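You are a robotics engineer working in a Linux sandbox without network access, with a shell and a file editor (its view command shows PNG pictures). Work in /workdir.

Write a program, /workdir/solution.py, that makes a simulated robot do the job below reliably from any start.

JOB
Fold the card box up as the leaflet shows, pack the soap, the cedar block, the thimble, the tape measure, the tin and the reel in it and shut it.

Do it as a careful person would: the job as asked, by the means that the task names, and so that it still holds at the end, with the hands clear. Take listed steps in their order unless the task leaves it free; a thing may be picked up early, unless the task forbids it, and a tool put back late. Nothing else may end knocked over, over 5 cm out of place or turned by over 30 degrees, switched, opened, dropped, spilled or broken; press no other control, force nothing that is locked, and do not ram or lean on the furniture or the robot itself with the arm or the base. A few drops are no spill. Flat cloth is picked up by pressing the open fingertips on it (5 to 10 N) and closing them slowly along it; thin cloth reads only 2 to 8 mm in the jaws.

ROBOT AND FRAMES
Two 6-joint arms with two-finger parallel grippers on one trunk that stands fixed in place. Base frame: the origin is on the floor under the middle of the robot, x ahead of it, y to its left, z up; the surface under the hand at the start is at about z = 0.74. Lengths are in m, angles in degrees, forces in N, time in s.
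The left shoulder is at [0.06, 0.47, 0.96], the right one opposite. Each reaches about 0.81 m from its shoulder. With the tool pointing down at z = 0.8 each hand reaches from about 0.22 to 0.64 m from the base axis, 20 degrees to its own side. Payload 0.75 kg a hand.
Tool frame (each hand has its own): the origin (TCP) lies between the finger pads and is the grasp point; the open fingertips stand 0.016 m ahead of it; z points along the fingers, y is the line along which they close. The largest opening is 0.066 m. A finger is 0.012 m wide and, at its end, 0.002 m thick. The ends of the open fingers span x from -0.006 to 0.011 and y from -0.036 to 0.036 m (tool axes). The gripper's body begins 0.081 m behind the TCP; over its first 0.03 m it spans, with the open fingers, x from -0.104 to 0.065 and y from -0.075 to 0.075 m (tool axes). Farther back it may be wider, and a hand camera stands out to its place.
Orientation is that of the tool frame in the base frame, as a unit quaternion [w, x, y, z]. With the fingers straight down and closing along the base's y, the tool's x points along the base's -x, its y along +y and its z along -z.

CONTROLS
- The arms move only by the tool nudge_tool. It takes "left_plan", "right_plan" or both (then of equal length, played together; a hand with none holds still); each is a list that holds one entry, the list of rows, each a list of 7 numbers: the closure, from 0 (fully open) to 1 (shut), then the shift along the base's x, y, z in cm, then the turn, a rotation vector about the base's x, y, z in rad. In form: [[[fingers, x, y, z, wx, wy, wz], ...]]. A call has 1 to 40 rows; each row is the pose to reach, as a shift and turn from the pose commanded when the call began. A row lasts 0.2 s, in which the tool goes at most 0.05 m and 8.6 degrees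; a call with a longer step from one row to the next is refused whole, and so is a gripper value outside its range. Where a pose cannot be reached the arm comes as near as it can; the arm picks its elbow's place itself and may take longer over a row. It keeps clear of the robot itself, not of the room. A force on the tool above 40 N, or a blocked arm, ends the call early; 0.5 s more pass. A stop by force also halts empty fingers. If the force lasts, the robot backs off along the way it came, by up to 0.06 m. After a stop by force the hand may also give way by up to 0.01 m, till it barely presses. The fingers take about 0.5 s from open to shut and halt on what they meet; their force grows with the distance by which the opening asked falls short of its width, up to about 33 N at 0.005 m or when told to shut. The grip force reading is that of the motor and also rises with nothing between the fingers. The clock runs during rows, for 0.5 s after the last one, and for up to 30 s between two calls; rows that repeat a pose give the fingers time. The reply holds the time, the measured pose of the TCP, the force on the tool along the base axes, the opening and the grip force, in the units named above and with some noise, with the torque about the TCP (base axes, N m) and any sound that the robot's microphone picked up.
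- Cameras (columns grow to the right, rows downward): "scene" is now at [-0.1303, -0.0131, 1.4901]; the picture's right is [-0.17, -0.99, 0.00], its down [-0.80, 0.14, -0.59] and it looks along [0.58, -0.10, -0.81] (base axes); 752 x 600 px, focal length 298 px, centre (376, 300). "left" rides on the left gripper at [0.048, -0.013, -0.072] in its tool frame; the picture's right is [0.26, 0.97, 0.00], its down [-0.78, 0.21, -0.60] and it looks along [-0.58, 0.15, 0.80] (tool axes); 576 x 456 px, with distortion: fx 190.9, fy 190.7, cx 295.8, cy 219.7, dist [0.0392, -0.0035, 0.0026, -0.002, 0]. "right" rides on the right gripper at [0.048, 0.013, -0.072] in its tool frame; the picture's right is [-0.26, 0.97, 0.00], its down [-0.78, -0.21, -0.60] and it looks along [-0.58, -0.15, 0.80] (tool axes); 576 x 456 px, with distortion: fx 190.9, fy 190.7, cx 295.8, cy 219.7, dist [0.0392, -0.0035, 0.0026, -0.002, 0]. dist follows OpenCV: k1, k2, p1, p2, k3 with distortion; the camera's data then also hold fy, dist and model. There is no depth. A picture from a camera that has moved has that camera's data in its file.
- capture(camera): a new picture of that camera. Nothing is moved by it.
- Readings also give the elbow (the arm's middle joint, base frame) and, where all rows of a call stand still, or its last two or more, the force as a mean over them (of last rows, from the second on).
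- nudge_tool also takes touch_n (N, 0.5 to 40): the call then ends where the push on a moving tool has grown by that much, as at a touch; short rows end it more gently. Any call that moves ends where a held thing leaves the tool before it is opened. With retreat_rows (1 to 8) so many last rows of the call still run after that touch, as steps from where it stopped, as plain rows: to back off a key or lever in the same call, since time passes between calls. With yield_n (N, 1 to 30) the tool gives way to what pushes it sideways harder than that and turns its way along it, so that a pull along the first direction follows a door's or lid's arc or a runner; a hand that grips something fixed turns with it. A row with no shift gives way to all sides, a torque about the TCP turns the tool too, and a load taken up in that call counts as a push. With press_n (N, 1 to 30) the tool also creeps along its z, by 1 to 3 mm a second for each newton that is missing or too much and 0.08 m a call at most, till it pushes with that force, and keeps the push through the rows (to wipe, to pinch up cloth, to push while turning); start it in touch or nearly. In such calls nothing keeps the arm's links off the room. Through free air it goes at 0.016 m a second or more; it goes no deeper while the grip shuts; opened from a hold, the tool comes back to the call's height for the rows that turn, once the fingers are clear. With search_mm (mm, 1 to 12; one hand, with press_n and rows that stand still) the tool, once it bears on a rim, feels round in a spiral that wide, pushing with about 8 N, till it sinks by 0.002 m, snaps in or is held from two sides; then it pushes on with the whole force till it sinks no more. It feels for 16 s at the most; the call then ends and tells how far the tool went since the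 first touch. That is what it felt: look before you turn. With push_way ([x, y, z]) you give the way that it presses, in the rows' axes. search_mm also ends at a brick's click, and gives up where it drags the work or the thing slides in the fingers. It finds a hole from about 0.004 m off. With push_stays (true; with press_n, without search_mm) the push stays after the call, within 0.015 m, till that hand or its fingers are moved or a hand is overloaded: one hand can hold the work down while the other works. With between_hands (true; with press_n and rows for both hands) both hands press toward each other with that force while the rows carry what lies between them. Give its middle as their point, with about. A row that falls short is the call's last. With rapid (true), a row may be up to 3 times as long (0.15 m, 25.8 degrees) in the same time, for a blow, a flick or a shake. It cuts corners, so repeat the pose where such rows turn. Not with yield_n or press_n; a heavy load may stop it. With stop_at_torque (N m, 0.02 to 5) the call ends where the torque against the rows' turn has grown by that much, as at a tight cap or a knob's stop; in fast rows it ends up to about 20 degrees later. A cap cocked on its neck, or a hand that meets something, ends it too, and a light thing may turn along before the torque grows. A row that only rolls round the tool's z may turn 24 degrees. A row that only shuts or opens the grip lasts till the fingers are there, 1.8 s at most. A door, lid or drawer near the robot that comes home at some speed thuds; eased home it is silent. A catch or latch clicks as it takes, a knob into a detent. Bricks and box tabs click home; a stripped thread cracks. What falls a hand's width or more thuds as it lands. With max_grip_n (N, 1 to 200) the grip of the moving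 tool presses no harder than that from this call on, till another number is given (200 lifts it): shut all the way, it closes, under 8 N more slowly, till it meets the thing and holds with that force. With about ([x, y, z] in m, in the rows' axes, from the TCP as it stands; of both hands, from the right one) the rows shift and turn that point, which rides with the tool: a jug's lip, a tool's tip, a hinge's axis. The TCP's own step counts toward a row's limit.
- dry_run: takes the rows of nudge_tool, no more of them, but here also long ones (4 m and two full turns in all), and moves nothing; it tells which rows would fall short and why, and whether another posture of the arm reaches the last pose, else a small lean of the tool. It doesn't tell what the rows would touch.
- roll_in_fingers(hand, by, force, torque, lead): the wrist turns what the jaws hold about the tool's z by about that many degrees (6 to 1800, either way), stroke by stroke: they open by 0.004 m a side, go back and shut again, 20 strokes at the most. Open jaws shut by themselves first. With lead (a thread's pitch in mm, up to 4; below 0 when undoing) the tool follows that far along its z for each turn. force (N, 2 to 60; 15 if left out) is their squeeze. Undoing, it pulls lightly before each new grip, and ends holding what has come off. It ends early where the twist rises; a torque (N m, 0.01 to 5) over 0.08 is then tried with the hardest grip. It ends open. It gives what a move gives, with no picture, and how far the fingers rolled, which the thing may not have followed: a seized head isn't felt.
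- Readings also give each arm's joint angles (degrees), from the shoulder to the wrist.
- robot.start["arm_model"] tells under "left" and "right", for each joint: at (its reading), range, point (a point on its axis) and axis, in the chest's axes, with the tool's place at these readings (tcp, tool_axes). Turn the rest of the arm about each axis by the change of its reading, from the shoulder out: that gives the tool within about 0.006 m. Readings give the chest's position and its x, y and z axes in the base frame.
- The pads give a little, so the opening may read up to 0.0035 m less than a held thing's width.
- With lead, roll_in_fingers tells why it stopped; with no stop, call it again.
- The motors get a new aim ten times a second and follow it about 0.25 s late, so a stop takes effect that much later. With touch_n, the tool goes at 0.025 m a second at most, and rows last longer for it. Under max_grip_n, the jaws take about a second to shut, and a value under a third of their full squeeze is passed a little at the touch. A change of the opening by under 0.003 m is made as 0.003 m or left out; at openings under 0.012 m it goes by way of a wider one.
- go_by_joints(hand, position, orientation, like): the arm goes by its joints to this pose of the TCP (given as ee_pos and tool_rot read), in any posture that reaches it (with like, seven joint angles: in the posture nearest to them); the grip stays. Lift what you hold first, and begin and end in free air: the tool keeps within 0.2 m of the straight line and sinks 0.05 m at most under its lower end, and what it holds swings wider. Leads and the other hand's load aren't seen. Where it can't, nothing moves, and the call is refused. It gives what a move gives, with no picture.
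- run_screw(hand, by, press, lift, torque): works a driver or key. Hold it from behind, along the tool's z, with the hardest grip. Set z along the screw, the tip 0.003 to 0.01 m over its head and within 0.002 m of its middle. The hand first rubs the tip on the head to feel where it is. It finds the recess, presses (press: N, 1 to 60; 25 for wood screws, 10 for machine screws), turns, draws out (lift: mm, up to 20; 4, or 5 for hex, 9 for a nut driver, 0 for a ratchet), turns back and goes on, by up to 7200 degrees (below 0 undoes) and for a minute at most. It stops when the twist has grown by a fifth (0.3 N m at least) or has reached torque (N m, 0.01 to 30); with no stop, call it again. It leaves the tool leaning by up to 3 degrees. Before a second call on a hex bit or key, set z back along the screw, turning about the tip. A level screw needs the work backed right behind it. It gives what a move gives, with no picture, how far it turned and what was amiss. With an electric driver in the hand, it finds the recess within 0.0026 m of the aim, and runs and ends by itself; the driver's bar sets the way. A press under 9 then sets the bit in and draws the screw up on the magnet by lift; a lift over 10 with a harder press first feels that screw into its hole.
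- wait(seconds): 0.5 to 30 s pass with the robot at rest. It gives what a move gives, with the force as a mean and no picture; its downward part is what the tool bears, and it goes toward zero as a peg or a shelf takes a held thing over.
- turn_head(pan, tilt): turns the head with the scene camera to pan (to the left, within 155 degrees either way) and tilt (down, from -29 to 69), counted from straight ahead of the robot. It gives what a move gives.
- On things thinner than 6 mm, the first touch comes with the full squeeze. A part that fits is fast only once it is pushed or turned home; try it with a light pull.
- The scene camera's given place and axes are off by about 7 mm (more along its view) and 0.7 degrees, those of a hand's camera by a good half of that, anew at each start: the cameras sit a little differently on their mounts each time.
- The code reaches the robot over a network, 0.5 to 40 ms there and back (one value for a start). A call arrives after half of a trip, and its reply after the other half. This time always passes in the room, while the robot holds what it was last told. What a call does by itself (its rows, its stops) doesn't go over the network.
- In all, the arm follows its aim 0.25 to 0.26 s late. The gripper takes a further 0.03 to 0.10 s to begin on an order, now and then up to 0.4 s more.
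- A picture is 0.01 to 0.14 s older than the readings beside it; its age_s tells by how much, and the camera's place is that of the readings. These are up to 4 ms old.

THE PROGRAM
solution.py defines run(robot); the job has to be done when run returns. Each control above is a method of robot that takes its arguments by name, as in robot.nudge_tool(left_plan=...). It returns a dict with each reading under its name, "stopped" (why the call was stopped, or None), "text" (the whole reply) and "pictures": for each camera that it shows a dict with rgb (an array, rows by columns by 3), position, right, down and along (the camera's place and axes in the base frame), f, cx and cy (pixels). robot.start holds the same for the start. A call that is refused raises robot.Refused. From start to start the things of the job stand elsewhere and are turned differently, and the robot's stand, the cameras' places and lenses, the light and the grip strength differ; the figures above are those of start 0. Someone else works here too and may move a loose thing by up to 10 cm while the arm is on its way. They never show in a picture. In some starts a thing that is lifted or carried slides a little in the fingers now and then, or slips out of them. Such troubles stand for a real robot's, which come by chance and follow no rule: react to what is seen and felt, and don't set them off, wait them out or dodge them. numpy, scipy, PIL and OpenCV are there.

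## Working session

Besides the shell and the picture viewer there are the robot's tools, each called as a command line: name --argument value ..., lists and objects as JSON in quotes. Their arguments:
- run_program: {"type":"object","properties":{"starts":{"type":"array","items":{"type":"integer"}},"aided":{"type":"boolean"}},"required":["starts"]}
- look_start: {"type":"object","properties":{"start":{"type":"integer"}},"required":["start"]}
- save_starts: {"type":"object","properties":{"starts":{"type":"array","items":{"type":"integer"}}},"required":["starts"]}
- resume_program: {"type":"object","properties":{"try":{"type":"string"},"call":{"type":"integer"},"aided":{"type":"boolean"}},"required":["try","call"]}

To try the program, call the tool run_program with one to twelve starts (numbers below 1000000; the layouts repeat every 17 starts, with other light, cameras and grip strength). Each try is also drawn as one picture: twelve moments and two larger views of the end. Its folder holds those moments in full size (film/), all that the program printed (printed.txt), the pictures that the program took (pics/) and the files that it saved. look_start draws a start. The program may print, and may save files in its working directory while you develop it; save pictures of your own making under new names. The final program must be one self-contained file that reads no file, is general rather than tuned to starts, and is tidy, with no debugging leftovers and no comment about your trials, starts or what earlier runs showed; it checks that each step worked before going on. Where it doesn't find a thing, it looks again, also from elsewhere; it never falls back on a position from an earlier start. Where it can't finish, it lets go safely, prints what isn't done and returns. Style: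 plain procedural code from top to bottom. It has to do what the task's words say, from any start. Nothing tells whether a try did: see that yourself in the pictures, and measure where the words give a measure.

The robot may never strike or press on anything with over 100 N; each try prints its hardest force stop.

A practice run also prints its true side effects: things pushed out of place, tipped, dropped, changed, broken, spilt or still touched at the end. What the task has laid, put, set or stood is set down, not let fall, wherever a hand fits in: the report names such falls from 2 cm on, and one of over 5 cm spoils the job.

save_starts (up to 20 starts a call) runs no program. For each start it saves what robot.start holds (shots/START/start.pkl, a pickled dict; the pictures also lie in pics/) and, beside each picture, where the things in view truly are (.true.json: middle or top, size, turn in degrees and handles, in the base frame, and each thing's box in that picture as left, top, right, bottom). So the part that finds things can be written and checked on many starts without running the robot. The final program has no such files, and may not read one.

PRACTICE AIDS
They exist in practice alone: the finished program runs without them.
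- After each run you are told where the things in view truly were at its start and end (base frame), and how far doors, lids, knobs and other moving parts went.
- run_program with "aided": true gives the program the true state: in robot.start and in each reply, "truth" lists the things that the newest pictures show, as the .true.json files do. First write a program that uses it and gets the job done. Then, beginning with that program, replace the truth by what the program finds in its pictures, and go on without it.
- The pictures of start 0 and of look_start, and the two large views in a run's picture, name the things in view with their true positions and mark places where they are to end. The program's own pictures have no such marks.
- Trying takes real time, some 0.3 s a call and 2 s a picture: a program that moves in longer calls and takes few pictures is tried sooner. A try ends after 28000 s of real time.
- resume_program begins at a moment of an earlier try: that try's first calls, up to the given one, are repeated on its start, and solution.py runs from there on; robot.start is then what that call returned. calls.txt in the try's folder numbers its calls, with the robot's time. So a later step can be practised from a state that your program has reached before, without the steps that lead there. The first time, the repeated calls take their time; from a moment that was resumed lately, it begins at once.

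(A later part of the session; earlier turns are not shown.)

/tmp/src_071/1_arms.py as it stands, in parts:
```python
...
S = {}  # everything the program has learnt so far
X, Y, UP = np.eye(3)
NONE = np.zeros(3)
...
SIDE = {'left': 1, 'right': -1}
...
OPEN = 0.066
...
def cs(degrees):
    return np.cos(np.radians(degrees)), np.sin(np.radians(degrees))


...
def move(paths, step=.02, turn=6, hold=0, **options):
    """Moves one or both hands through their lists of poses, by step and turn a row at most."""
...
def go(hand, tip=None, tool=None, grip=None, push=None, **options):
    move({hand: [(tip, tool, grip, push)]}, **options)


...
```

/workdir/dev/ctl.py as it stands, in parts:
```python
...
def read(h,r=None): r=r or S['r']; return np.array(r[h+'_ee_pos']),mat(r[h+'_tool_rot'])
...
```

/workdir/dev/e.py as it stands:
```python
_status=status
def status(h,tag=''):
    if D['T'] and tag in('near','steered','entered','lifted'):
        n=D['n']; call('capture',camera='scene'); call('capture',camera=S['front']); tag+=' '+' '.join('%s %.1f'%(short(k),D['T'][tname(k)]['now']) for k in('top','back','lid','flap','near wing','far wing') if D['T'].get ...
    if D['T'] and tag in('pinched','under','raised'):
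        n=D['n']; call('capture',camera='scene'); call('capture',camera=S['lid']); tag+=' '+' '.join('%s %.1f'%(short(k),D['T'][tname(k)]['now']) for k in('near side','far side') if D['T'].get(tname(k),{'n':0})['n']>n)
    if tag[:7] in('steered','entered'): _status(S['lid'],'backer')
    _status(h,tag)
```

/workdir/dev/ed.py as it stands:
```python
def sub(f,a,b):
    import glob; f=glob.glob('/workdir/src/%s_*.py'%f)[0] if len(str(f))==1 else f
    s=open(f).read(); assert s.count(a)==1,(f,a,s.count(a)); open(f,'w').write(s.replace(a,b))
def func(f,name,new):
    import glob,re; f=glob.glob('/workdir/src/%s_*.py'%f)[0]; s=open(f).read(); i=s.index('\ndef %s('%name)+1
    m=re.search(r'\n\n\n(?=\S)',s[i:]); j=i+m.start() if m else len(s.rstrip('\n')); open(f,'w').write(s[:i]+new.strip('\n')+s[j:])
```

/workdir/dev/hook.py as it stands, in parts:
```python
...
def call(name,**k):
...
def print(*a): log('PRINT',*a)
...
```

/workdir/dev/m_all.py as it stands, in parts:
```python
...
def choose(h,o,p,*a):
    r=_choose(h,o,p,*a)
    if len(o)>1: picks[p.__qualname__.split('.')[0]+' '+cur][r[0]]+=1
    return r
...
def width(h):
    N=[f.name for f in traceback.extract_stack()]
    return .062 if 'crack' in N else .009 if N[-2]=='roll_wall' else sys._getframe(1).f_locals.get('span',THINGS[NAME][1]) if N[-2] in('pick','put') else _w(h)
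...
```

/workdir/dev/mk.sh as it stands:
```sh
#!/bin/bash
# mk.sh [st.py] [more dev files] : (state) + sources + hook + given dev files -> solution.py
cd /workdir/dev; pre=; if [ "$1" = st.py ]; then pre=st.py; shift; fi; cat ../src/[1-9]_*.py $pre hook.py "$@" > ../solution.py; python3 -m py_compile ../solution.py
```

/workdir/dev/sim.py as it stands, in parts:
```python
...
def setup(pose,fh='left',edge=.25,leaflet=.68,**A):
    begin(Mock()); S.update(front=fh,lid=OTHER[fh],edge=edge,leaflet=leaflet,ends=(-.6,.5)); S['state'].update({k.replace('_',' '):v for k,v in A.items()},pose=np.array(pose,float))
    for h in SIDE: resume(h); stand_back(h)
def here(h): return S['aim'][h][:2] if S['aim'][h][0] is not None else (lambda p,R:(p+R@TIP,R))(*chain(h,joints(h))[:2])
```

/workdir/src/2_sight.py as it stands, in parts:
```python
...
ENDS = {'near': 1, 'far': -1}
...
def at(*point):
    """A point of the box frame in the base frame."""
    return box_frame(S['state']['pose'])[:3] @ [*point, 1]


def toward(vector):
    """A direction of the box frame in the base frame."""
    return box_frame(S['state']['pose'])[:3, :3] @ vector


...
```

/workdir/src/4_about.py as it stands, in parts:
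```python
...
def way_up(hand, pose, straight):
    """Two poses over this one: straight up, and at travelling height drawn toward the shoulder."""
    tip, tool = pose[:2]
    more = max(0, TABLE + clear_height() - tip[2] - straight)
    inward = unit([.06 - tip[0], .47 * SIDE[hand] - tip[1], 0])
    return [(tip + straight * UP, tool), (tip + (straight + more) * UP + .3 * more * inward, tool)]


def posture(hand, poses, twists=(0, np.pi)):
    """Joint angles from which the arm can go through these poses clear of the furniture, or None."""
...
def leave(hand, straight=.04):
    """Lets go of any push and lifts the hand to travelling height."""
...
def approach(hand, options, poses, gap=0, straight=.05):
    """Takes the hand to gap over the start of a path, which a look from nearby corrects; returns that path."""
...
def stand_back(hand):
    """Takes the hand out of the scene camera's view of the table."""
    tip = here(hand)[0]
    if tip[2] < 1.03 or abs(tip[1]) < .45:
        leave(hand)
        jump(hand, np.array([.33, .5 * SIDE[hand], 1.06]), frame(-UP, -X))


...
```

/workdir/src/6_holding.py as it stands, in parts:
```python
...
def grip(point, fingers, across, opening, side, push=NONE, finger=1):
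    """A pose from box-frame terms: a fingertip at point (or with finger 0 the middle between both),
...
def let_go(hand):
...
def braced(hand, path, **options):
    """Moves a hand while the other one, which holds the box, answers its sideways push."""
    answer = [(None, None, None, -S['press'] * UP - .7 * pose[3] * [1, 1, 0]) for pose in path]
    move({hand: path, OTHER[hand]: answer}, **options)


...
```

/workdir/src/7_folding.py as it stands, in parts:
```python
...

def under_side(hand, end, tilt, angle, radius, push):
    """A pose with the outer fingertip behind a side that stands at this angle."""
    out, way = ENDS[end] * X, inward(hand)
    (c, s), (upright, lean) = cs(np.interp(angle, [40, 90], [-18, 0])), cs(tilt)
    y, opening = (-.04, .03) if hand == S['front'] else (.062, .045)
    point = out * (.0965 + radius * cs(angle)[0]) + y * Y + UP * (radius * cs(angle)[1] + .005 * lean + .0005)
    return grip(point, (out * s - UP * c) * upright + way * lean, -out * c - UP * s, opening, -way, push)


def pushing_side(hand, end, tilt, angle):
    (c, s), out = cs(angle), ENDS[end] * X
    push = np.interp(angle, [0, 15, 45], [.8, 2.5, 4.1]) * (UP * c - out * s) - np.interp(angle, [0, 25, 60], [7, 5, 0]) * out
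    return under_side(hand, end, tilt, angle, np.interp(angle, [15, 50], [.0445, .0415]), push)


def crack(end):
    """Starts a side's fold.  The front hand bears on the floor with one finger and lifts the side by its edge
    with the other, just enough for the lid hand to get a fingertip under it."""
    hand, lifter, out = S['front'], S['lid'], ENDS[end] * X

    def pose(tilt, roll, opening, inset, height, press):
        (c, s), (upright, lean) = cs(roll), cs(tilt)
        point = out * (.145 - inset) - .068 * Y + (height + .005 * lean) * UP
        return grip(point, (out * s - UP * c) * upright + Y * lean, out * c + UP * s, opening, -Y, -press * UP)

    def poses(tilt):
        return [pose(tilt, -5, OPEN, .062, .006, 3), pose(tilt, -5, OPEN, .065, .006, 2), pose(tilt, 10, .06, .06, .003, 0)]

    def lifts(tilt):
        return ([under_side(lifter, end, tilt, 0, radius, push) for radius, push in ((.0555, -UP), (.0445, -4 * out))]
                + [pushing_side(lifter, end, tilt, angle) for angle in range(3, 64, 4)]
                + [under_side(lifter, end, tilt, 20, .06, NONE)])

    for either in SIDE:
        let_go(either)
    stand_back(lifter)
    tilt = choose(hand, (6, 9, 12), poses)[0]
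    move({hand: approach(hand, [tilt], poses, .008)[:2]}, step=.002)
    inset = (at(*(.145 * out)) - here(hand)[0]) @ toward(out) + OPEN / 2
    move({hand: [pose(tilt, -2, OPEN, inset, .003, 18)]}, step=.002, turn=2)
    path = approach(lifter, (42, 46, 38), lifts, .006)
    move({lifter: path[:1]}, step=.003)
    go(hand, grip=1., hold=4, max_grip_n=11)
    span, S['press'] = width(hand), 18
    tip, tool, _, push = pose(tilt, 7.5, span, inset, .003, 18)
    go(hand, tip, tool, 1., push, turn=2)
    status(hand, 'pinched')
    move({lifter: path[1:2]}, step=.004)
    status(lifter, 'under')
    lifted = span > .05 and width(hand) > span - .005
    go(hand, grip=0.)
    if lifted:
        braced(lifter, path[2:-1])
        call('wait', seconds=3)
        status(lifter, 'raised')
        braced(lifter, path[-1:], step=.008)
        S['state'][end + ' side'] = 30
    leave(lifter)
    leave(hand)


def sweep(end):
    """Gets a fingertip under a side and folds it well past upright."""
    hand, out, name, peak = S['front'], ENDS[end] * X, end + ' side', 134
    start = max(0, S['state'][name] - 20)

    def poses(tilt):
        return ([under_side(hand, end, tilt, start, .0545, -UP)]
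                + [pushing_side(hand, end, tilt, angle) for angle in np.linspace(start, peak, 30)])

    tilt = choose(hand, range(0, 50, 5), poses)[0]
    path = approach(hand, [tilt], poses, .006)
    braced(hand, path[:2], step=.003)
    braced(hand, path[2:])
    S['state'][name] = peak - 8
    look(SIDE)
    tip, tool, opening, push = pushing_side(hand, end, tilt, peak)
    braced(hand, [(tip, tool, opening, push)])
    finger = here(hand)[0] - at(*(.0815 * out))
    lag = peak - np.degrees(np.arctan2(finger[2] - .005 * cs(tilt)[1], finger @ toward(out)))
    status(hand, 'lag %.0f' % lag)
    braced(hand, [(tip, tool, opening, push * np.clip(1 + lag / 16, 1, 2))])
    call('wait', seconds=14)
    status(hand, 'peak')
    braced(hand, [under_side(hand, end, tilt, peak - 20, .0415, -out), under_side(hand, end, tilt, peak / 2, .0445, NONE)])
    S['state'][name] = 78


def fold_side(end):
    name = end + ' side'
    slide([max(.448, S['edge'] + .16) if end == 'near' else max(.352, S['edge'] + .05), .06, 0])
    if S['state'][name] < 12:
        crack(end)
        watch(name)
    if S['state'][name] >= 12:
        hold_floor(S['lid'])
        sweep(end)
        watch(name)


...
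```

```bash
cd /workdir; cat > dev/m4.py <<'EOF'
__name__='x'
exec(open('/workdir/dev/m3.py').read())
from scipy.spatial import cKDTree
g=np.array([[x,y,z] for x in np.linspace(-.104,.065,12) for y in np.linspace(-.075,.075,11) for z in (-.097,-.112,-.127,-.15)])
cam=np.array([[x,y,z] for x in (.03,.05,.07) for y in (-.035,0,.035) for z in (-.075,-.1)])
HAND=np.vstack([g,cam])
def pts(p): return p[0]+HAND@p[1].T
def pinch(end,tilt,side,roll,opening,inset,height,y=-.068):
    out=ENDS[end]*X
    (c, s), (upright, lean) = cs(roll), cs(tilt)
    point = out * (.145 - inset) + y * Y + (height + .005 * lean) * UP
    return grip(point, (out * s - UP * c) * upright + Y * lean, out * c + UP * s, opening, side*Y, NONE)
def under(end,tilt,side,angle,radius,y=.062,ramp=-18,opening=.045):
    out,way=ENDS[end]*X,-Y
    (c, s), (upright, lean) = cs(np.interp(angle, [40, 90], [ramp, 0])), cs(tilt)
    point = out * (.0965 + radius * cs(angle)[0]) + y * Y + UP * (radius * cs(angle)[1] + .005 * lean + .0005)
    return grip(point, (out * s - UP * c) * upright + way * lean, -out * c - UP * s, opening, side*way, NONE)
def ok(hand,path):
    P=way_up(hand,path[0],.05)[::-1]+path+way_up(hand,path[-1],.04)[:1]
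    return posture(hand,P) is not None
for end,x,edge in (('near',.448,.21),('near',.484,.324),('far',.352,.21),('far',.374,.324)):
  for y in (.06,.02,-.02,-.05):
    setup([x,y,0],'left',edge,edge+.40)
    A={(t,s):pinch(end,t,s,7.5,.06,.062,.003) for t in (0,6,12,18,25) for s in(1,-1) if ok('left',[pinch(end,t,s,-5,.066,.062,.006),pinch(end,t,s,10,.06,.06,.003)])}
    B={(t,s):[under(end,t,s,a,.0445) for a in (0,60)] for t in (0,10,15,20,25,30,35,40,45) for s in(1,-1) if ok('right',[under(end,t,s,0,.0555)]+[under(end,t,s,a,.0445) for a in (0,20,40,60)]+[under(end,t,s,20,.06)])}
    print(end,x,y,'A',list(A),'\n    B',list(B))
    r=[]
    for a in A:
        T=cKDTree(pts(A[a]))
        for b in B: r.append((round(1000*min(T.query(pts(p))[0].min() for p in B[b])),a,b))
    print('    ',sorted([q for q in r if q[1][0]<=12])[::-1][:5])
EOF
python3 dev/m4.py
```

```text
near 0.448 0.06 A [(0, 1), (0, -1), (6, 1), (6, -1), (12, 1), (12, -1), (18, 1), (18, -1), (25, 1), (25, -1)] 
    B [(0, 1), (0, -1), (10, 1), (10, -1), (15, 1), (15, -1), (20, 1), (20, -1)]
     [(39, (12, 1), (20, 1)), (32, (12, 1), (15, 1)), (31, (6, 1), (20, 1)), (25, (12, 1), (10, 1)), (25, (0, 1), (20, 1))]
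near 0.448 0.02 A [(0, 1), (0, -1), (6, 1), (6, -1), (12, 1), (12, -1), (18, 1), (18, -1), (25, 1), (25, -1)] 
    B [(0, 1), (0, -1), (10, -1), (15, 1), (15, -1), (20, 1), (20, -1), (45, -1)]
     [(83, (12, 1), (45, -1)), (73, (6, 1), (45, -1)), (60, (0, 1), (45, -1)), (45, (12, -1), (45, -1)), (39, (12, 1), (20, 1))]
near 0.448 -0.02 A [(0, 1), (0, -1), (6, 1), (6, -1), (12, 1), (12, -1), (18, 1), (18, -1), (25, 1), (25, -1)] 
    B [(0, 1), (0, -1), (10, -1), (15, -1), (40, -1), (45, -1)]
     [(83, (12, 1), (45, -1)), (73, (6, 1), (45, -1)), (71, (12, 1), (40, -1)), (60, (6, 1), (40, -1)), (60, (0, 1), (45, -1))]
near 0.448 -0.05 A [(0, 1), (0, -1), (6, 1), (6, -1), (12, 1), (12, -1), (18, 1), (18, -1), (25, 1), (25, -1)] 
    B [(0, 1), (0, -1), (10, -1), (15, -1), (40, -1), (45, -1)]
     [(83, (12, 1), (45, -1)), (73, (6, 1), (45, -1)), (71, (12, 1), (40, -1)), (60, (6, 1), (40, -1)), (60, (0, 1), (45, -1))]
near 0.484 0.06 A [(0, 1), (0, -1), (6, 1), (6, -1), (12, 1), (12, -1), (18, 1), (18, -1), (25, 1), (25, -1)] 
    B [(0, 1), (0, -1), (10, 1), (10, -1), (15, 1), (15, -1), (20, 1), (20, -1), (25, -1), (45, -1)]
     [(83, (12, 1), (45, -1)), (73, (6, 1), (45, -1)), (60, (0, 1), (45, -1)), (45, (12, -1), (45, -1)), (39, (12, 1), (20, 1))]
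near 0.484 0.02 A [(0, 1), (0, -1), (6, 1), (6, -1), (12, 1), (12, -1), (18, 1), (18, -1), (25, 1), (25, -1)] 
    B [(0, 1), (0, -1), (10, 1), (10, -1), (15, 1), (15, -1), (20, 1), (20, -1), (40, -1), (45, -1)]
     [(83, (12, 1), (45, -1)), (73, (6, 1), (45, -1)), (71, (12, 1), (40, -1)), (60, (6, 1), (40, -1)), (60, (0, 1), (45, -1))]
near 0.484 -0.02 A [(0, 1), (0, -1), (6, 1), (6, -1), (12, 1), (12, -1), (18, 1), (18, -1), (25, 1), (25, -1)] 
    B [(0, 1), (0, -1), (10, 1), (10, -1), (15, 1), (15, -1), (40, -1), (45, -1)]
     [(83, (12, 1), (45, -1)), (73, (6, 1), (45, -1)), (71, (12, 1), (40, -1)), (60, (6, 1), (40, -1)), (60, (0, 1), (45, -1))]
near 0.484 -0.05 A [(0, 1), (0, -1), (6, 1), (6, -1), (12, 1), (12, -1), (18, 1), (18, -1), (25, 1), (25, -1)] 
    B [(0, 1), (0, -1), (10, 1), (10, -1), (15, 1), (15, -1), (35, 1), (35, -1), (40, -1), (45, -1)]
     [(83, (12, 1), (45, -1)), (73, (6, 1), (45, -1)), (71, (12, 1), (40, -1)), (65, (12, 1), (35, 1)), (60, (6, 1), (40, -1))]
far 0.352 0.06 A [(0, 1), (0, -1), (6, 1), (6, -1), (12, 1), (12, -1), (18, 1), (18, -1), (25, 1), (25, -1)] 
    B [(45, -1)]
     [(83, (12, 1), (45, -1)), (73, (6, 1), (45, -1)), (60, (0, 1), (45, -1)), (45, (12, -1), (45, -1)), (34, (6, -1), (45, -1))]
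far 0.352 0.02 A [(0, 1), (0, -1), (6, 1), (6, -1), (12, 1), (12, -1), (18, 1), (18, -1), (25, 1), (25, -1)] 
    B [(30, 1), (30, -1), (35, 1), (35, -1), (40, -1), (45, -1)]
     [(83, (12, 1), (45, -1)), (73, (6, 1), (45, -1)), (71, (12, 1), (40, -1)), (65, (12, 1), (35, 1)), (60, (6, 1), (40, -1))]
far 0.352 -0.02 A [(6, 1), (6, -1), (12, 1), (12, -1), (18, 1), (18, -1), (25, 1), (25, -1)] 
    B [(20, 1), (20, -1), (25, 1), (25, -1), (30, 1), (30, -1), (35, 1), (35, -1), (40, -1), (45, -1)]
     [(83, (12, 1), (45, -1)), (73, (6, 1), (45, -1)), (71, (12, 1), (40, -1)), (65, (12, 1), (35, 1)), (60, (6, 1), (40, -1))]
far 0.352 -0.05 A [(12, 1), (18, 1), (18, -1), (25, 1), (25, -1)] 
    B [(10, 1), (10, -1), (15, 1), (15, -1), (20, 1), (20, -1), (25, 1), (25, -1), (30, 1), (30, -1), (35, 1), (35, -1), (40, -1), (45, -1)]
     [(83, (12, 1), (45, -1)), (71, (12, 1), (40, -1)), (65, (12, 1), (35, 1)), (59, (12, 1), (35, -1)), (56, (12, 1), (30, 1))]
far 0.374 0.06 A [(0, 1), (0, -1), (6, 1), (6, -1), (12, 1), (12, -1), (18, 1), (18, -1), (25, 1), (25, -1)] 
    B []
     []
far 0.374 0.02 A [(0, 1), (6, 1), (6, -1), (12, 1), (12, -1), (18, 1), (18, -1), (25, 1), (25, -1)] 
    B [(45, -1)]
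     [(83, (12, 1), (45, -1)), (73, (6, 1), (45, -1)), (60, (0, 1), (45, -1)), (45, (12, -1), (45, -1)), (34, (6, -1), (45, -1))]
far 0.374 -0.02 A [(12, 1), (12, -1), (18, 1), (18, -1), (25, 1), (25, -1)] 
    B [(30, 1), (30, -1), (35, 1), (35, -1), (40, -1), (45, -1)]
     [(83, (12, 1), (45, -1)), (71, (12, 1), (40, -1)), (65, (12, 1), (35, 1)), (59, (12, 1), (35, -1)), (56, (12, 1), (30, 1))]
far 0.374 -0.05 A [(25, 1), (25, -1)] 
    B [(20, 1), (20, -1), (25, 1), (25, -1), (30, 1), (30, -1), (35, 1), (35, -1), (40, -1), (45, -1)]
     []
```

```bash
cd /workdir; cat > /tmp/e1.py <<'EOF'
exec(open('dev/ed.py').read())
func(7,'under_side','''def under_side(end, stance, angle, radius, push):
    """A pose of the front hand with its outer fingertip behind a side that stands at this angle."""
    out, (tilt, camera_side) = ENDS[end] * X, stance
    (c, s), (upright, lean) = cs(np.interp(angle, [40, 90], [-18, 0])), cs(tilt)
    point = out * (.0965 + radius * cs(angle)[0]) - .06 * Y + UP * (radius * cs(angle)[1] + .005 * lean + .0005)
    return grip(point, (out * s - UP * c) * upright + Y * lean, -out * c - UP * s, .042, camera_side * Y, push)
''')
func(7,'pushing_side','''def pushing_side(end, stance, angle):
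    (c, s), out = cs(angle), ENDS[end] * X
    push = np.interp(angle, [0, 15, 45], [.8, 2.5, 4.1]) * (UP * c - out * s) - np.interp(angle, [0, 25, 60], [7, 5, 0]) * out
    return under_side(end, stance, angle, np.interp(angle, [15, 50], [.0445, .0415]), push)
''')
func(7,'crack','''def crack(end):
    """Starts a side's fold.  The lid hand bears on the floor with one finger and lifts the side by its edge
    with the other, just enough for the front hand to get a fingertip under it."""
    hand, lifter, out = S['lid'], S['front'], ENDS[end] * X

    def pose(tilt, roll, opening, inset, height, press):
        (c, s), (upright, lean) = cs(roll), cs(tilt)
        point = out * (.145 - inset) + .066 * Y + (height + .005 * lean) * UP
        return grip(point, (out * s - UP * c) * upright - Y * lean, out * c + UP * s, opening, -Y, -press * UP)

    def poses(tilt):
        return [pose(tilt, -5, OPEN, .062, .006, 3), pose(tilt, -5, OPEN, .065, .006, 2), pose(tilt, 10, .06, .06, .003, 0)]

    def lifts(stance):
        return ([under_side(end, stance, 0, .0555, -UP), under_side(end, stance, 0, .0445, -4 * out)]
                + [pushing_side(end, stance, angle) for angle in range(3, 64, 4)] + [under_side(end, stance, 20, .06, NONE)])

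    for either in SIDE:
        let_go(either)
    stand_back(lifter)
    tilt = choose(hand, (12, 16, 20, 25), poses)[0]
    move({hand: approach(hand, [tilt], poses, .008)[:2]}, step=.002)
    inset = (at(*(.145 * out)) - here(hand)[0]) @ toward(out) + OPEN / 2
    move({hand: [pose(tilt, -2, OPEN, inset, .003, 18)]}, step=.002, turn=2)
    path = approach(lifter, [(30, -1), (35, -1), (20, 1), (15, 1), (40, -1), (45, -1), (10, 1)], lifts, .006)
    move({lifter: path[:1]}, step=.003)
    go(hand, grip=1., hold=4, max_grip_n=11)
    span, S['press'] = width(hand), 18
    tip, tool, _, push = pose(tilt, 7.5, span, inset, .003, 18)
    go(hand, tip, tool, 1., push, turn=2)
    status(hand, 'pinched')
    move({lifter: path[1:2]}, step=.004)
    status(lifter, 'under')
    lifted = span > .05 and width(hand) > span - .005
    go(hand, grip=0.)
    if lifted:
        braced(lifter, path[2:-1])
        call('wait', seconds=3)
        status(lifter, 'raised')
        braced(lifter, path[-1:], step=.008)
        S['state'][end + ' side'] = 30
    leave(lifter)
    leave(hand)
''')
s=open('src/7_folding.py').read()
s=s.replace('''    def poses(tilt):
        return ([under_side(hand, end, tilt, start, .0545, -UP)]
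                + [pushing_side(hand, end, tilt, angle) for angle in np.linspace(start, peak, 30)])

    tilt = choose(hand, range(0, 50, 5), poses)[0]
    path = approach(hand, [tilt], poses, .006)''','''    def poses(stance):
        return [under_side(end, stance, start, .0545, -UP)] + [pushing_side(end, stance, a) for a in np.linspace(start, peak, 30)]

    stance = choose(hand, [(tilt, -1) for tilt in range(0, 50, 5)], poses)[0]
    path = approach(hand, [stance], poses, .006)''')
s=s.replace("pushing_side(hand, end, tilt, peak)","pushing_side(end, stance, peak)").replace(".005 * cs(tilt)[1], finger",".005 * cs(stance[0])[1], finger")
s=s.replace("under_side(hand, end, tilt, peak","under_side(end, stance, peak")
s=s.replace("S['edge'] + .05), .06, 0])","S['edge'] + .05), .03, 0])")
open('src/7_folding.py','w').write(s)
EOF
python3 /tmp/e1.py; grep -n "under_side(hand\|pushing_side(hand" src/*.py; python3 dev/m_all.py 6 2>&1 | cut -c1-250 | grep -E "^[0-9]|crack|sweep|Error"
```

```text
0 ok 944 s 424 calls 4 0 cpu 2
1 ok 940 s 421 calls 4 0 cpu 2
2 ok 957 s 434 calls 4 0 cpu 2
3 soap not packed [] [ 0.405 -0.002 -1.903] 0.25200000000000006 0.6540000000000004
4 ok 952 s 433 calls 5 0 cpu 2
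5 ok 944 s 423 calls 4 0 cpu 2
6 ok 948 s 423 calls 3 1 cpu 2
7 ok 979 s 444 calls 5 0 cpu 2
8 ok 921 s 413 calls 3 0 cpu 2
9 ok 967 s 436 calls 4 0 cpu 2
10 ok 906 s 401 calls 2 0 cpu 2
11 ok 956 s 433 calls 4 1 cpu 2
12 ok 942 s 423 calls 4 0 cpu 2
13 ok 945 s 423 calls 3 1 cpu 2
14 ok 927 s 415 calls 3 0 cpu 2
15 ok 932 s 413 calls 3 0 cpu 2
16 ok 938 s 424 calls 4 0 cpu 2
crack near {12: 17, (35, -1): 2, (45, -1): 2, (40, -1): 6, (15, 1): 7}
sweep near {(0, -1): 17}
crack far {12: 15, (30, -1): 17, 16: 1, 20: 1}
sweep far {(20, -1): 7, (15, -1): 6, (10, -1): 2, (25, -1): 2}
```

```bash
cd /workdir; echo "STOP='fold_side far'" > dev/stop.py; dev/mk.sh e.py stop.py
```

```text
(no output)
```

run_program --starts '[13,6]' --aided true

```text
start 13: the program ran to its end; ended at 593 s after 473 calls; force stops 0; side effects: none; picture: runs/082_start13/film.png
truly, at the start (base frame, m): card box middle [0.447, 0.075, 0.741], turned 166.0 degrees; soap middle [0.505, 0.413, 0.75], turned 101.0 degrees; card box inside top [0.446, 0.073, 0.743], turned 166.0 degrees; cedar block middle [0.357, -0.328, 0.749], turned -131.0 degrees; thimble middle [0.526, -0.262, 0.751], turned -92.0 degrees; tape measure middle [0.698, -0.305, 0.748], turned 48.0 degrees; tin middle [0.289, 0.393, 0.749], turned 140.0 degrees; reel middle [0.643, 0.093, 0.752], turned 53.0 degrees; card box lid middle [0.397, -0.125, 0.741], turned to 0.0 degrees (shut 90.0, open 0.0); card box lid flap middle [0.374, -0.219, 0.741], turned to 0.0 degrees (shut 90.0, open 0.0); card box right lid wing middle [0.289, -0.102, 0.741], turned to 0.0 degrees (shut 90.0, open 0.0); card box right front ear middle [0.356, 0.208, 0.741], turned to -0.0 degrees (shut 90.0, open 0.0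); card box left lid wing middle [0.503, -0.155, 0.741], turned to 0.0 degrees (shut 90.0, open 0.0); card box back wall middle [0.421, -0.028, 0.741], turned to -0.0 degrees (shut 90.0, open 0.0); card box wall top middle [0.479, 0.204, 0.741], turned to -0.0 degrees (shut 90.0, open 0.0); card box front wall middle [0.472, 0.177, 0.741], turned to -0.0 degrees (shut 90.0, open 0.0)
truly, at the end (base frame, m): card box middle [0.463, 0.017, 0.742], turned 167.0 degrees; soap middle [0.505, 0.413, 0.75], turned 101.0 degrees; card box inside top [0.463, 0.015, 0.743], turned 167.0 degrees; cedar block middle [0.354, -0.398, 0.749], turned 180.0 degrees; thimble middle [0.522, -0.399, 0.751], turned -93.0 degrees; tape measure middle [0.698, -0.305, 0.748], turned 48.0 degrees; tin middle [0.289, 0.393, 0.749], turned 140.0 degrees; reel middle [0.392, 0.405, 0.752], turned 64.0 degrees; card box lid flap middle [0.396, -0.278, 0.742], turned to 0.1 degrees (shut 90.0, open 0.0); drum head middle [0.368, -0.755, 0.749], turned -90.0 degrees; drum shell middle [0.565, -0.72, 0.802], turned -90.0 degrees
truly, parts that move: card box lid turns from 90 (shut) to 0 (open) degrees: 0 at the start, -0.3 to 0.1 on the way, -0.1 at the end; card box lid flap turns from 90 (shut) to 0 (open) degrees: 0 at the start, 0 to 0.1 on the way, 0.1 at the end; card box right lid wing turns from 90 (shut) to 0 (open) degrees: 0 at the start, 0 to 0.1 on the way, 0.1 at the end; card box right front ear turns from 90 (shut) to 0 (open) degrees: -0 at the start, -0 to 0.8 on the way, 0.5 at the end; card box left lid wing turns from 90 (shut) to 0 (open) degrees: 0 at the start, 0 to 0 on the way, 0 at the end; card box back wall turns from 90 (shut) to 0 (open) degrees: -0 at the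 start, -0.1 to 12.2 on the way, 0.1 at the end; card box wall top turns from 90 (shut) to 0 (open) degrees: -0 at the start, -0.1 to 0.3 on the way, 0.1 at the end; card box front wall turns from 90 (shut) to 0 (open) degrees: -0 at the start, -0 to 0.5 on the way, 0.3 at the end

start 6: the program ran to its end; ended at 490 s after 383 calls; force stops 0; side effects: none; picture: runs/082_start6/film.png
truly, at the start (base frame, m): card box middle [0.452, -0.073, 0.741], turned 12.0 degrees; soap middle [0.428, 0.318, 0.75], turned 37.0 degrees; card box inside top [0.452, -0.071, 0.743], turned 12.0 degrees; cedar block middle [0.617, -0.493, 0.749], turned -94.0 degrees; thimble middle [0.487, -0.321, 0.751], turned 158.0 degrees; tape measure middle [0.703, -0.363, 0.748], turned 53.0 degrees; tin middle [0.392, 0.415, 0.749], turned 146.0 degrees; reel middle [0.343, 0.308, 0.752], turned -77.0 degrees; card box left lid wing middle [0.301, 0.109, 0.741], turned to 0.0 degrees (shut 90.0, open 0.0); card box lid middle [0.41, 0.129, 0.741], turned to 0.0 degrees (shut 90.0, open 0.0); card box left back ear middle [0.313, 0.005, 0.741], turned to 0.0 degrees (shut 90.0, open 0.0); card box lid flap middle [0.391, 0.223, 0.741], turned to 0.0 degrees (shut 90.0, open 0.0); card box back wall middle [0.431, 0.03, 0.741], turned to -0.0 degrees (shut 90.0, open 0.0); card box left side middle [0.334, -0.098, 0.741], turned to 0.0 degrees (shut 90.0, open 0.0); card box left front ear middle [0.356, -0.203, 0.741], turned to -0.0 degrees (shut 90.0, open 0.0); card box right lid wing middle [0.518, 0.154, 0.741], turned to 0.0 degrees (shut 90.0, open 0.0)
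truly, at the end (base frame, m): card box middle [0.467, -0.022, 0.742], turned 5.0 degrees; soap middle [0.554, 0.403, 0.75], turned -180.0 degrees; card box inside top [0.467, -0.02, 0.743], turned 5.0 degrees; cedar block middle [0.617, -0.493, 0.749], turned -94.0 degrees; thimble middle [0.482, -0.399, 0.751], turned 157.0 degrees; tape measure middle [0.703, -0.363, 0.748], turned 53.0 degrees; tin middle [0.392, 0.415, 0.749], turned 146.0 degrees; reel middle [0.479, 0.402, 0.752], turned -79.0 degrees; card box lid flap middle [0.438, 0.279, 0.742], turned to 0.0 degrees (shut 90.0, open 0.0)
truly, parts that move: card box left lid wing turns from 90 (shut) to 0 (open) degrees: 0 at the start, 0 to 0.1 on the way, 0.1 at the end; card box lid turns from 90 (shut) to 0 (open) degrees: 0 at the start, 0 to 0 on the way, 0 at the end; card box left back ear turns from 90 (shut) to 0 (open) degrees: 0 at the start, 0 to 1.3 on the way, 1.3 at the end; card box lid flap turns from 90 (shut) to 0 (open) degrees: 0 at the start, 0 to 0 on the way, 0 at the end; card box back wall turns from 90 (shut) to 0 (open) degrees: -0 at the start, -0 to -0 on the way, -0 at the end; card box left side turns from 90 (shut) to 0 (open) degrees: 0 at the start, 0 to 13.1 on the way, 1.1 at the end; card box left front ear turns from 90 (shut) to 0 (open) degrees: -0 at the start, -0 to -0 on the way, -0 at the end; card box right lid wing turns from 90 (shut) to 0 (open) degrees: 0 at the start, 0 to 0 on the way, 0 at the end
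```

```bash
cd /workdir; for s in 6 13; do echo == $s; awk '/MARK clear_table/{f=1} f' runs/082_start$s/log.txt | cut -c1-170 | head -48; done
```

```text
== 6
86 122s MARK clear_table
86 122s    chose pin 25
90 127s look r 0.94 0.448 0.076 -11.8 err -4 3 0.2 | 
93 130s    chose pin 25
97 135s look l 0.96 0.447 0.075 -11.7 err -5 2 0.3 | 
104 141s look lr 0.86 0.449 0.041 -5.7 err -6 -0 0.3 | 
108 143s look lr 0.83 0.450 0.030 -1.0 err -5 0 0.0 | 
111 149s    chose crack 12
111 149s    chose crack 12
115 154s look l 0.99 0.449 0.031 -1.0 err -5 1 -0.0 | 
118 158s    chose crack (15, 1)
122 162s look r 0.91 0.448 0.032 -0.8 err -6 2 0.2 | 
128 173s    pinched nS 11.5 l tip [113.4  66.2   7. ] err [ 0.8  0.2 -1. ] F [ 3.  0. 15.] w 0.0593 f 10.3
131 174s    under nS 11.5 r tip [121.3 -61.6   8.9] err [ 0.3 -1.6  0.6] F [ 6. -4.  4.] w 0.0428 f 1.3
132 175s    ! left hand out of reach, approached as far as the arm can: row 1 (row 1: the arm can't take that pose from this posture; short by 0
133 176s PRINT fold side near: a hand fell short of its way
145 195s look r 0.91 0.457 0.029 -4.4 err -7 4 -0.4 | nS 4(1)
145 195s    chose pin 25
149 198s look r 0.87 0.458 0.028 -4.4 err -6 3 -0.4 | 
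151 200s    chose pin 25
155 207s look l 0.86 0.458 0.027 -4.4 err -6 2 -0.4 | 
163 212s look lr 0.73 0.454 0.031 -2.5 err -6 3 -0.5 | 
166 218s    chose crack 12
166 218s    chose crack 12
170 223s look l 0.98 0.454 0.030 -2.5 err -5 1 -0.5 | 
174 228s    chose crack (35, -1)
178 233s look r 0.93 0.453 0.030 -2.0 err -6 1 -0.0 | 
184 243s    pinched nS 12.4 l tip [113.4  66.9   7. ] err [-0.4  0.9 -1. ] F [ 3.  2. 17.] w 0.0593 f 9.5
187 244s    under nS 12.6 r tip [122.5 -59.9  10.8] err [1.4 0.1 1. ] F [ 9. -5.  7.] w 0.0428 f 3.4
188 246s    ! left hand out of reach, approached as far as the arm can: row 1 (row 1: the arm can't take that pose from this posture; short by 0
189 246s PRINT fold side near: a hand fell short of its way
197 257s REFUSED go_by_joints refused: it found no way there; nothing moved
197 257s PRINT fold side near: go_by_joints refused: it found no way there; nothing moved
202 267s look r 0.91 0.462 0.029 -6.3 err -7 4 -0.3 | nS 5(1)
202 267s    chose pin 25
206 270s look r 0.88 0.464 0.027 -6.2 err -5 2 -0.2 | 
209 273s    chose pin 25
213 279s look l 0.88 0.463 0.027 -6.1 err -6 2 -0.1 | 
221 285s look lr 0.76 0.456 0.032 -3.0 err -7 3 -0.0 | 
225 287s look lr 0.74 0.456 0.031 -2.5 err -6 2 -0.5 | 
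229 290s look lr 0.77 0.453 0.030 -2.0 err -6 3 0.0 | 
232 295s    chose crack 12
232 295s    chose crack 12
236 300s look l 0.98 0.453 0.029 -2.0 err -5 1 -0.0 | 
239 305s    chose crack (15, 1)
243 309s look r 0.91 0.451 0.030 -1.7 err -7 2 0.3 | 
249 319s    pinched nS 12.9 l tip [113.2  67.6   7.1] err [-0.5  1.6 -0.9] F [ 3.  2. 18.] w 0.0598 f 9.3
252 320s    under nS 13.0 r tip [120.6 -61.6   8.6] err [-0.4 -1.6  0.3] F [ 6. -4.  3.] w 0.0421 f 1.5
== 13
74 102s MARK clear_table
74 102s    chose pin 25
78 108s look l 0.96 0.457 0.071 -14.1 err 10 -4 -0.1 | 
81 113s    chose pin 25
85 117s look r 0.97 0.456 0.070 -14.1 err 9 -5 -0.1 | 
94 124s look lr 0.89 0.450 0.043 -6.3 err 9 -5 -0.3 | 
98 126s look lr 0.88 0.452 0.033 -2.2 err 9 -4 -0.2 | 
101 132s    chose crack 12
101 132s    chose crack 12
105 137s look r 0.99 0.453 0.033 -2.1 err 10 -4 -0.1 | 
108 141s    chose crack (15, 1)
112 145s look l 0.91 0.452 0.034 -1.9 err 9 -3 0.1 | 
122 159s    pinched nS 11.6 r tip [112.5  68.2   6.6] err [-0.7  2.2 -1.4] F [ 3.  2. 18.] w 0.0605 f 9.2
125 160s    under nS 11.5 l tip [120.6 -60.3   8.3] err [-0.5 -0.3 -0. ] F [ 6. -2.  2.] w 0.0425 f 1.5
130 168s    raised nS 0.2 l tip [ 83.6 -61.4  48.1] err [-11.1  -1.4   5.8] F [ 2. -1.  1.] w 0.0421 f 0.1
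137 181s look l 0.92 0.466 0.020 -11.4 err 7 -3 -0.4 | nS 5(0)
137 181s    chose pin 25
141 184s look l 0.88 0.469 0.019 -11.5 err 10 -4 -0.5 | 
144 187s    chose pin 25
148 195s look r 0.88 0.467 0.019 -11.3 err 8 -4 -0.3 | 
158 203s look lr 0.80 0.456 0.029 -4.8 err 6 -5 0.2 | 
162 205s look lr 0.83 0.455 0.031 -2.5 err 8 -4 0.5 | 
165 210s    chose crack 12
165 210s    chose crack 12
169 216s look r 0.98 0.457 0.031 -2.8 err 10 -4 0.2 | 
172 220s    chose crack (15, 1)
176 224s look l 0.91 0.456 0.032 -2.3 err 9 -3 0.7 | 
183 235s    pinched nS 11.7 r tip [112.1  67.7   6.5] err [ 0.3  1.7 -1.5] F [ 3.  3. 17.] w 0.0605 f 8.5
186 237s    under nS 11.6 l tip [119.8 -61.6   8.2] err [-1.3 -1.6 -0.1] F [ 5. -4.  0.] w 0.0421 f 1.7
191 246s    raised nS 0.6 l tip [ 83.7 -62.9  45.9] err [-11.   -2.9   3.5] F [ 1. -1.  0.] w 0.0417 f 0.0
198 258s look l 0.91 0.471 0.018 -12.3 err 7 -2 -0.3 | nS 6(1)
198 258s    chose pin 25
202 261s look l 0.87 0.475 0.016 -12.4 err 11 -4 -0.4 | nS 6(1)
205 264s    chose pin 25
209 272s look r 0.89 0.472 0.017 -12.2 err 8 -3 -0.2 | 
216 277s look lr 0.82 0.459 0.029 -5.7 err 5 -4 0.3 | 
220 280s look lr 0.80 0.456 0.031 -3.3 err 6 -4 0.7 | 
224 282s look lr 0.79 0.455 0.029 -2.8 err 5 -6 0.2 | 
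227 287s    chose crack 12
227 287s    chose crack 12
231 293s look r 0.98 0.460 0.031 -3.1 err 11 -4 -0.1 | nS 6(1)
235 298s    chose crack (15, 1)
239 302s look l 0.92 0.458 0.031 -2.8 err 8 -4 0.2 | nS 6(1)
248 314s    pinched nS 12.1 r tip [111.9  67.4   6.7] err [-1.4  1.4 -1.4] F [ 2.  2. 15.] w 0.0605 f 8.7
251 316s    under nS 11.9 l tip [119.6 -61.1   8.4] err [-1.4 -1.1  0.1] F [ 6. -3.  1.] w 0.0429 f 1.5
256 324s    raised nS 14.8 l tip [ 91.3 -63.5  40.4] err [-3.4 -3.5 -1.9] F [ 6. -5. -3.] w 0.0429 f 2.5
263 336s look l 0.88 0.475 0.014 -14.1 err 8 -3 -0.1 | nS 3(0)
263 336s    chose pin 25
```

```bash
cd /workdir; grep -n "out of reach" runs/082_start6/calls.txt | head -2 | cut -c1-600; sed -n '132,133p' runs/082_start6/calls.txt | cut -c1-500; grep -E "raised|under" runs/082_start13/log.txt | cut -c1-150 | tail -6; grep -E "raised|under|!" runs/082_start6/log.txt | cut -c1-150 | tail -8; cat dev/raw.py; python3 dev/raw.py 3 0.9 082_start13:124,125,129,130,255,256
```

```text
132 175.4 s nudge_tool
133 176.1 s go_by_joints
316 394s    under nS 11.5 l tip [120.  -61.2   9. ] err [-1.1 -1.2  0.7] F [ 4. -2.  1.] w 0.0429 f 1.7
321 402s    raised nS 13.5 l tip [ 92.7 -64.1  40.2] err [-1.9 -4.1 -2.2] F [ 5. -4. -2.] w 0.0429 f 2.2
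398 490s    under nS 11.4 l tip [119.6 -61.    9.1] err [-1.4 -1.   0.8] F [ 4. -2.  2.] w 0.0425 f 1.2
403 499s    raised nS 1.1 l tip [ 84.2 -60.2  48.1] err [-10.5  -0.2   5.8] F [ 2. -1.  0.] w 0.0421 f 0.0
459 566s    under nS 12.8 l tip [120.3 -61.    8.1] err [-0.7 -1.  -0.2] F [ 5. -3.  1.] w 0.0429 f 2.2
464 575s    raised nS 13.9 l tip [ 92.3 -63.6  39.1] err [-2.3 -3.6 -3.3] F [ 5. -4. -3.] w 0.0429 f 2.2
187 244s    under nS 12.6 r tip [122.5 -59.9  10.8] err [1.4 0.1 1. ] F [ 9. -5.  7.] w 0.0428 f 3.4
188 246s    ! left hand out of reach, approached as far as the arm can: row 1 (row 1: the arm can't take that pose from this posture; short by 0
252 320s    under nS 13.0 r tip [120.6 -61.6   8.6] err [-0.4 -1.6  0.3] F [ 6. -4.  3.] w 0.0421 f 1.5
253 321s    ! left hand out of reach, approached as far as the arm can: row 1 (row 1: the arm can't take that pose from this posture; short by 0
306 390s    under nS 12.6 r tip [122.2 -60.8  10.7] err [ 1.2 -0.8  0.9] F [ 9. -6.  7.] w 0.0423 f 2.4
307 392s    ! left hand out of reach, approached as far as the arm can: row 1 (row 1: the arm can't take that pose from this posture; short by 0
368 465s    under nS 13.0 r tip [120.3 -61.1  10.7] err [-0.7 -1.1  0.9] F [10. -6.  8.] w 0.043 f 3.3
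369 467s    ! left hand out of reach, approached as far as the arm can: row 1 (row 1: the arm can't take that pose from this posture; short by 0
# raw.py COLS SCALE run:n,n : raw logged pictures
import sys,glob,pickle,cv2,numpy as np
ims=[]; s=float(sys.argv[2])
for a in sys.argv[3:]:
    run,n=a.split(':'); d=sorted(glob.glob(f'/workdir/runs/{run}*'))[0]
    for k in n.split(','):
        e=pickle.load(open(f'{d}/dv/{int(k):04d}.pkl','rb')); im=e['pic']['rgb'][:,:,::-1].copy()
        if e['cam']=='scene': im=cv2.resize(im[190:418,232:520],(576,456),interpolation=cv2.INTER_CUBIC)
        im=cv2.resize(im,(int(576*s),int(456*s)),interpolation=cv2.INTER_AREA)
        cv2.putText(im,'%d %s'%(e['n'],e['cam']),(5,20),0,.6,(255,255,0),2); ims.append(im)
c=int(sys.argv[1])
while len(ims)%c: ims.append(0*ims[0])
cv2.imwrite('/workdir/dev/v.png',np.vstack([np.hstack(ims[i:i+c]) for i in range(0,len(ims),c)]))
```

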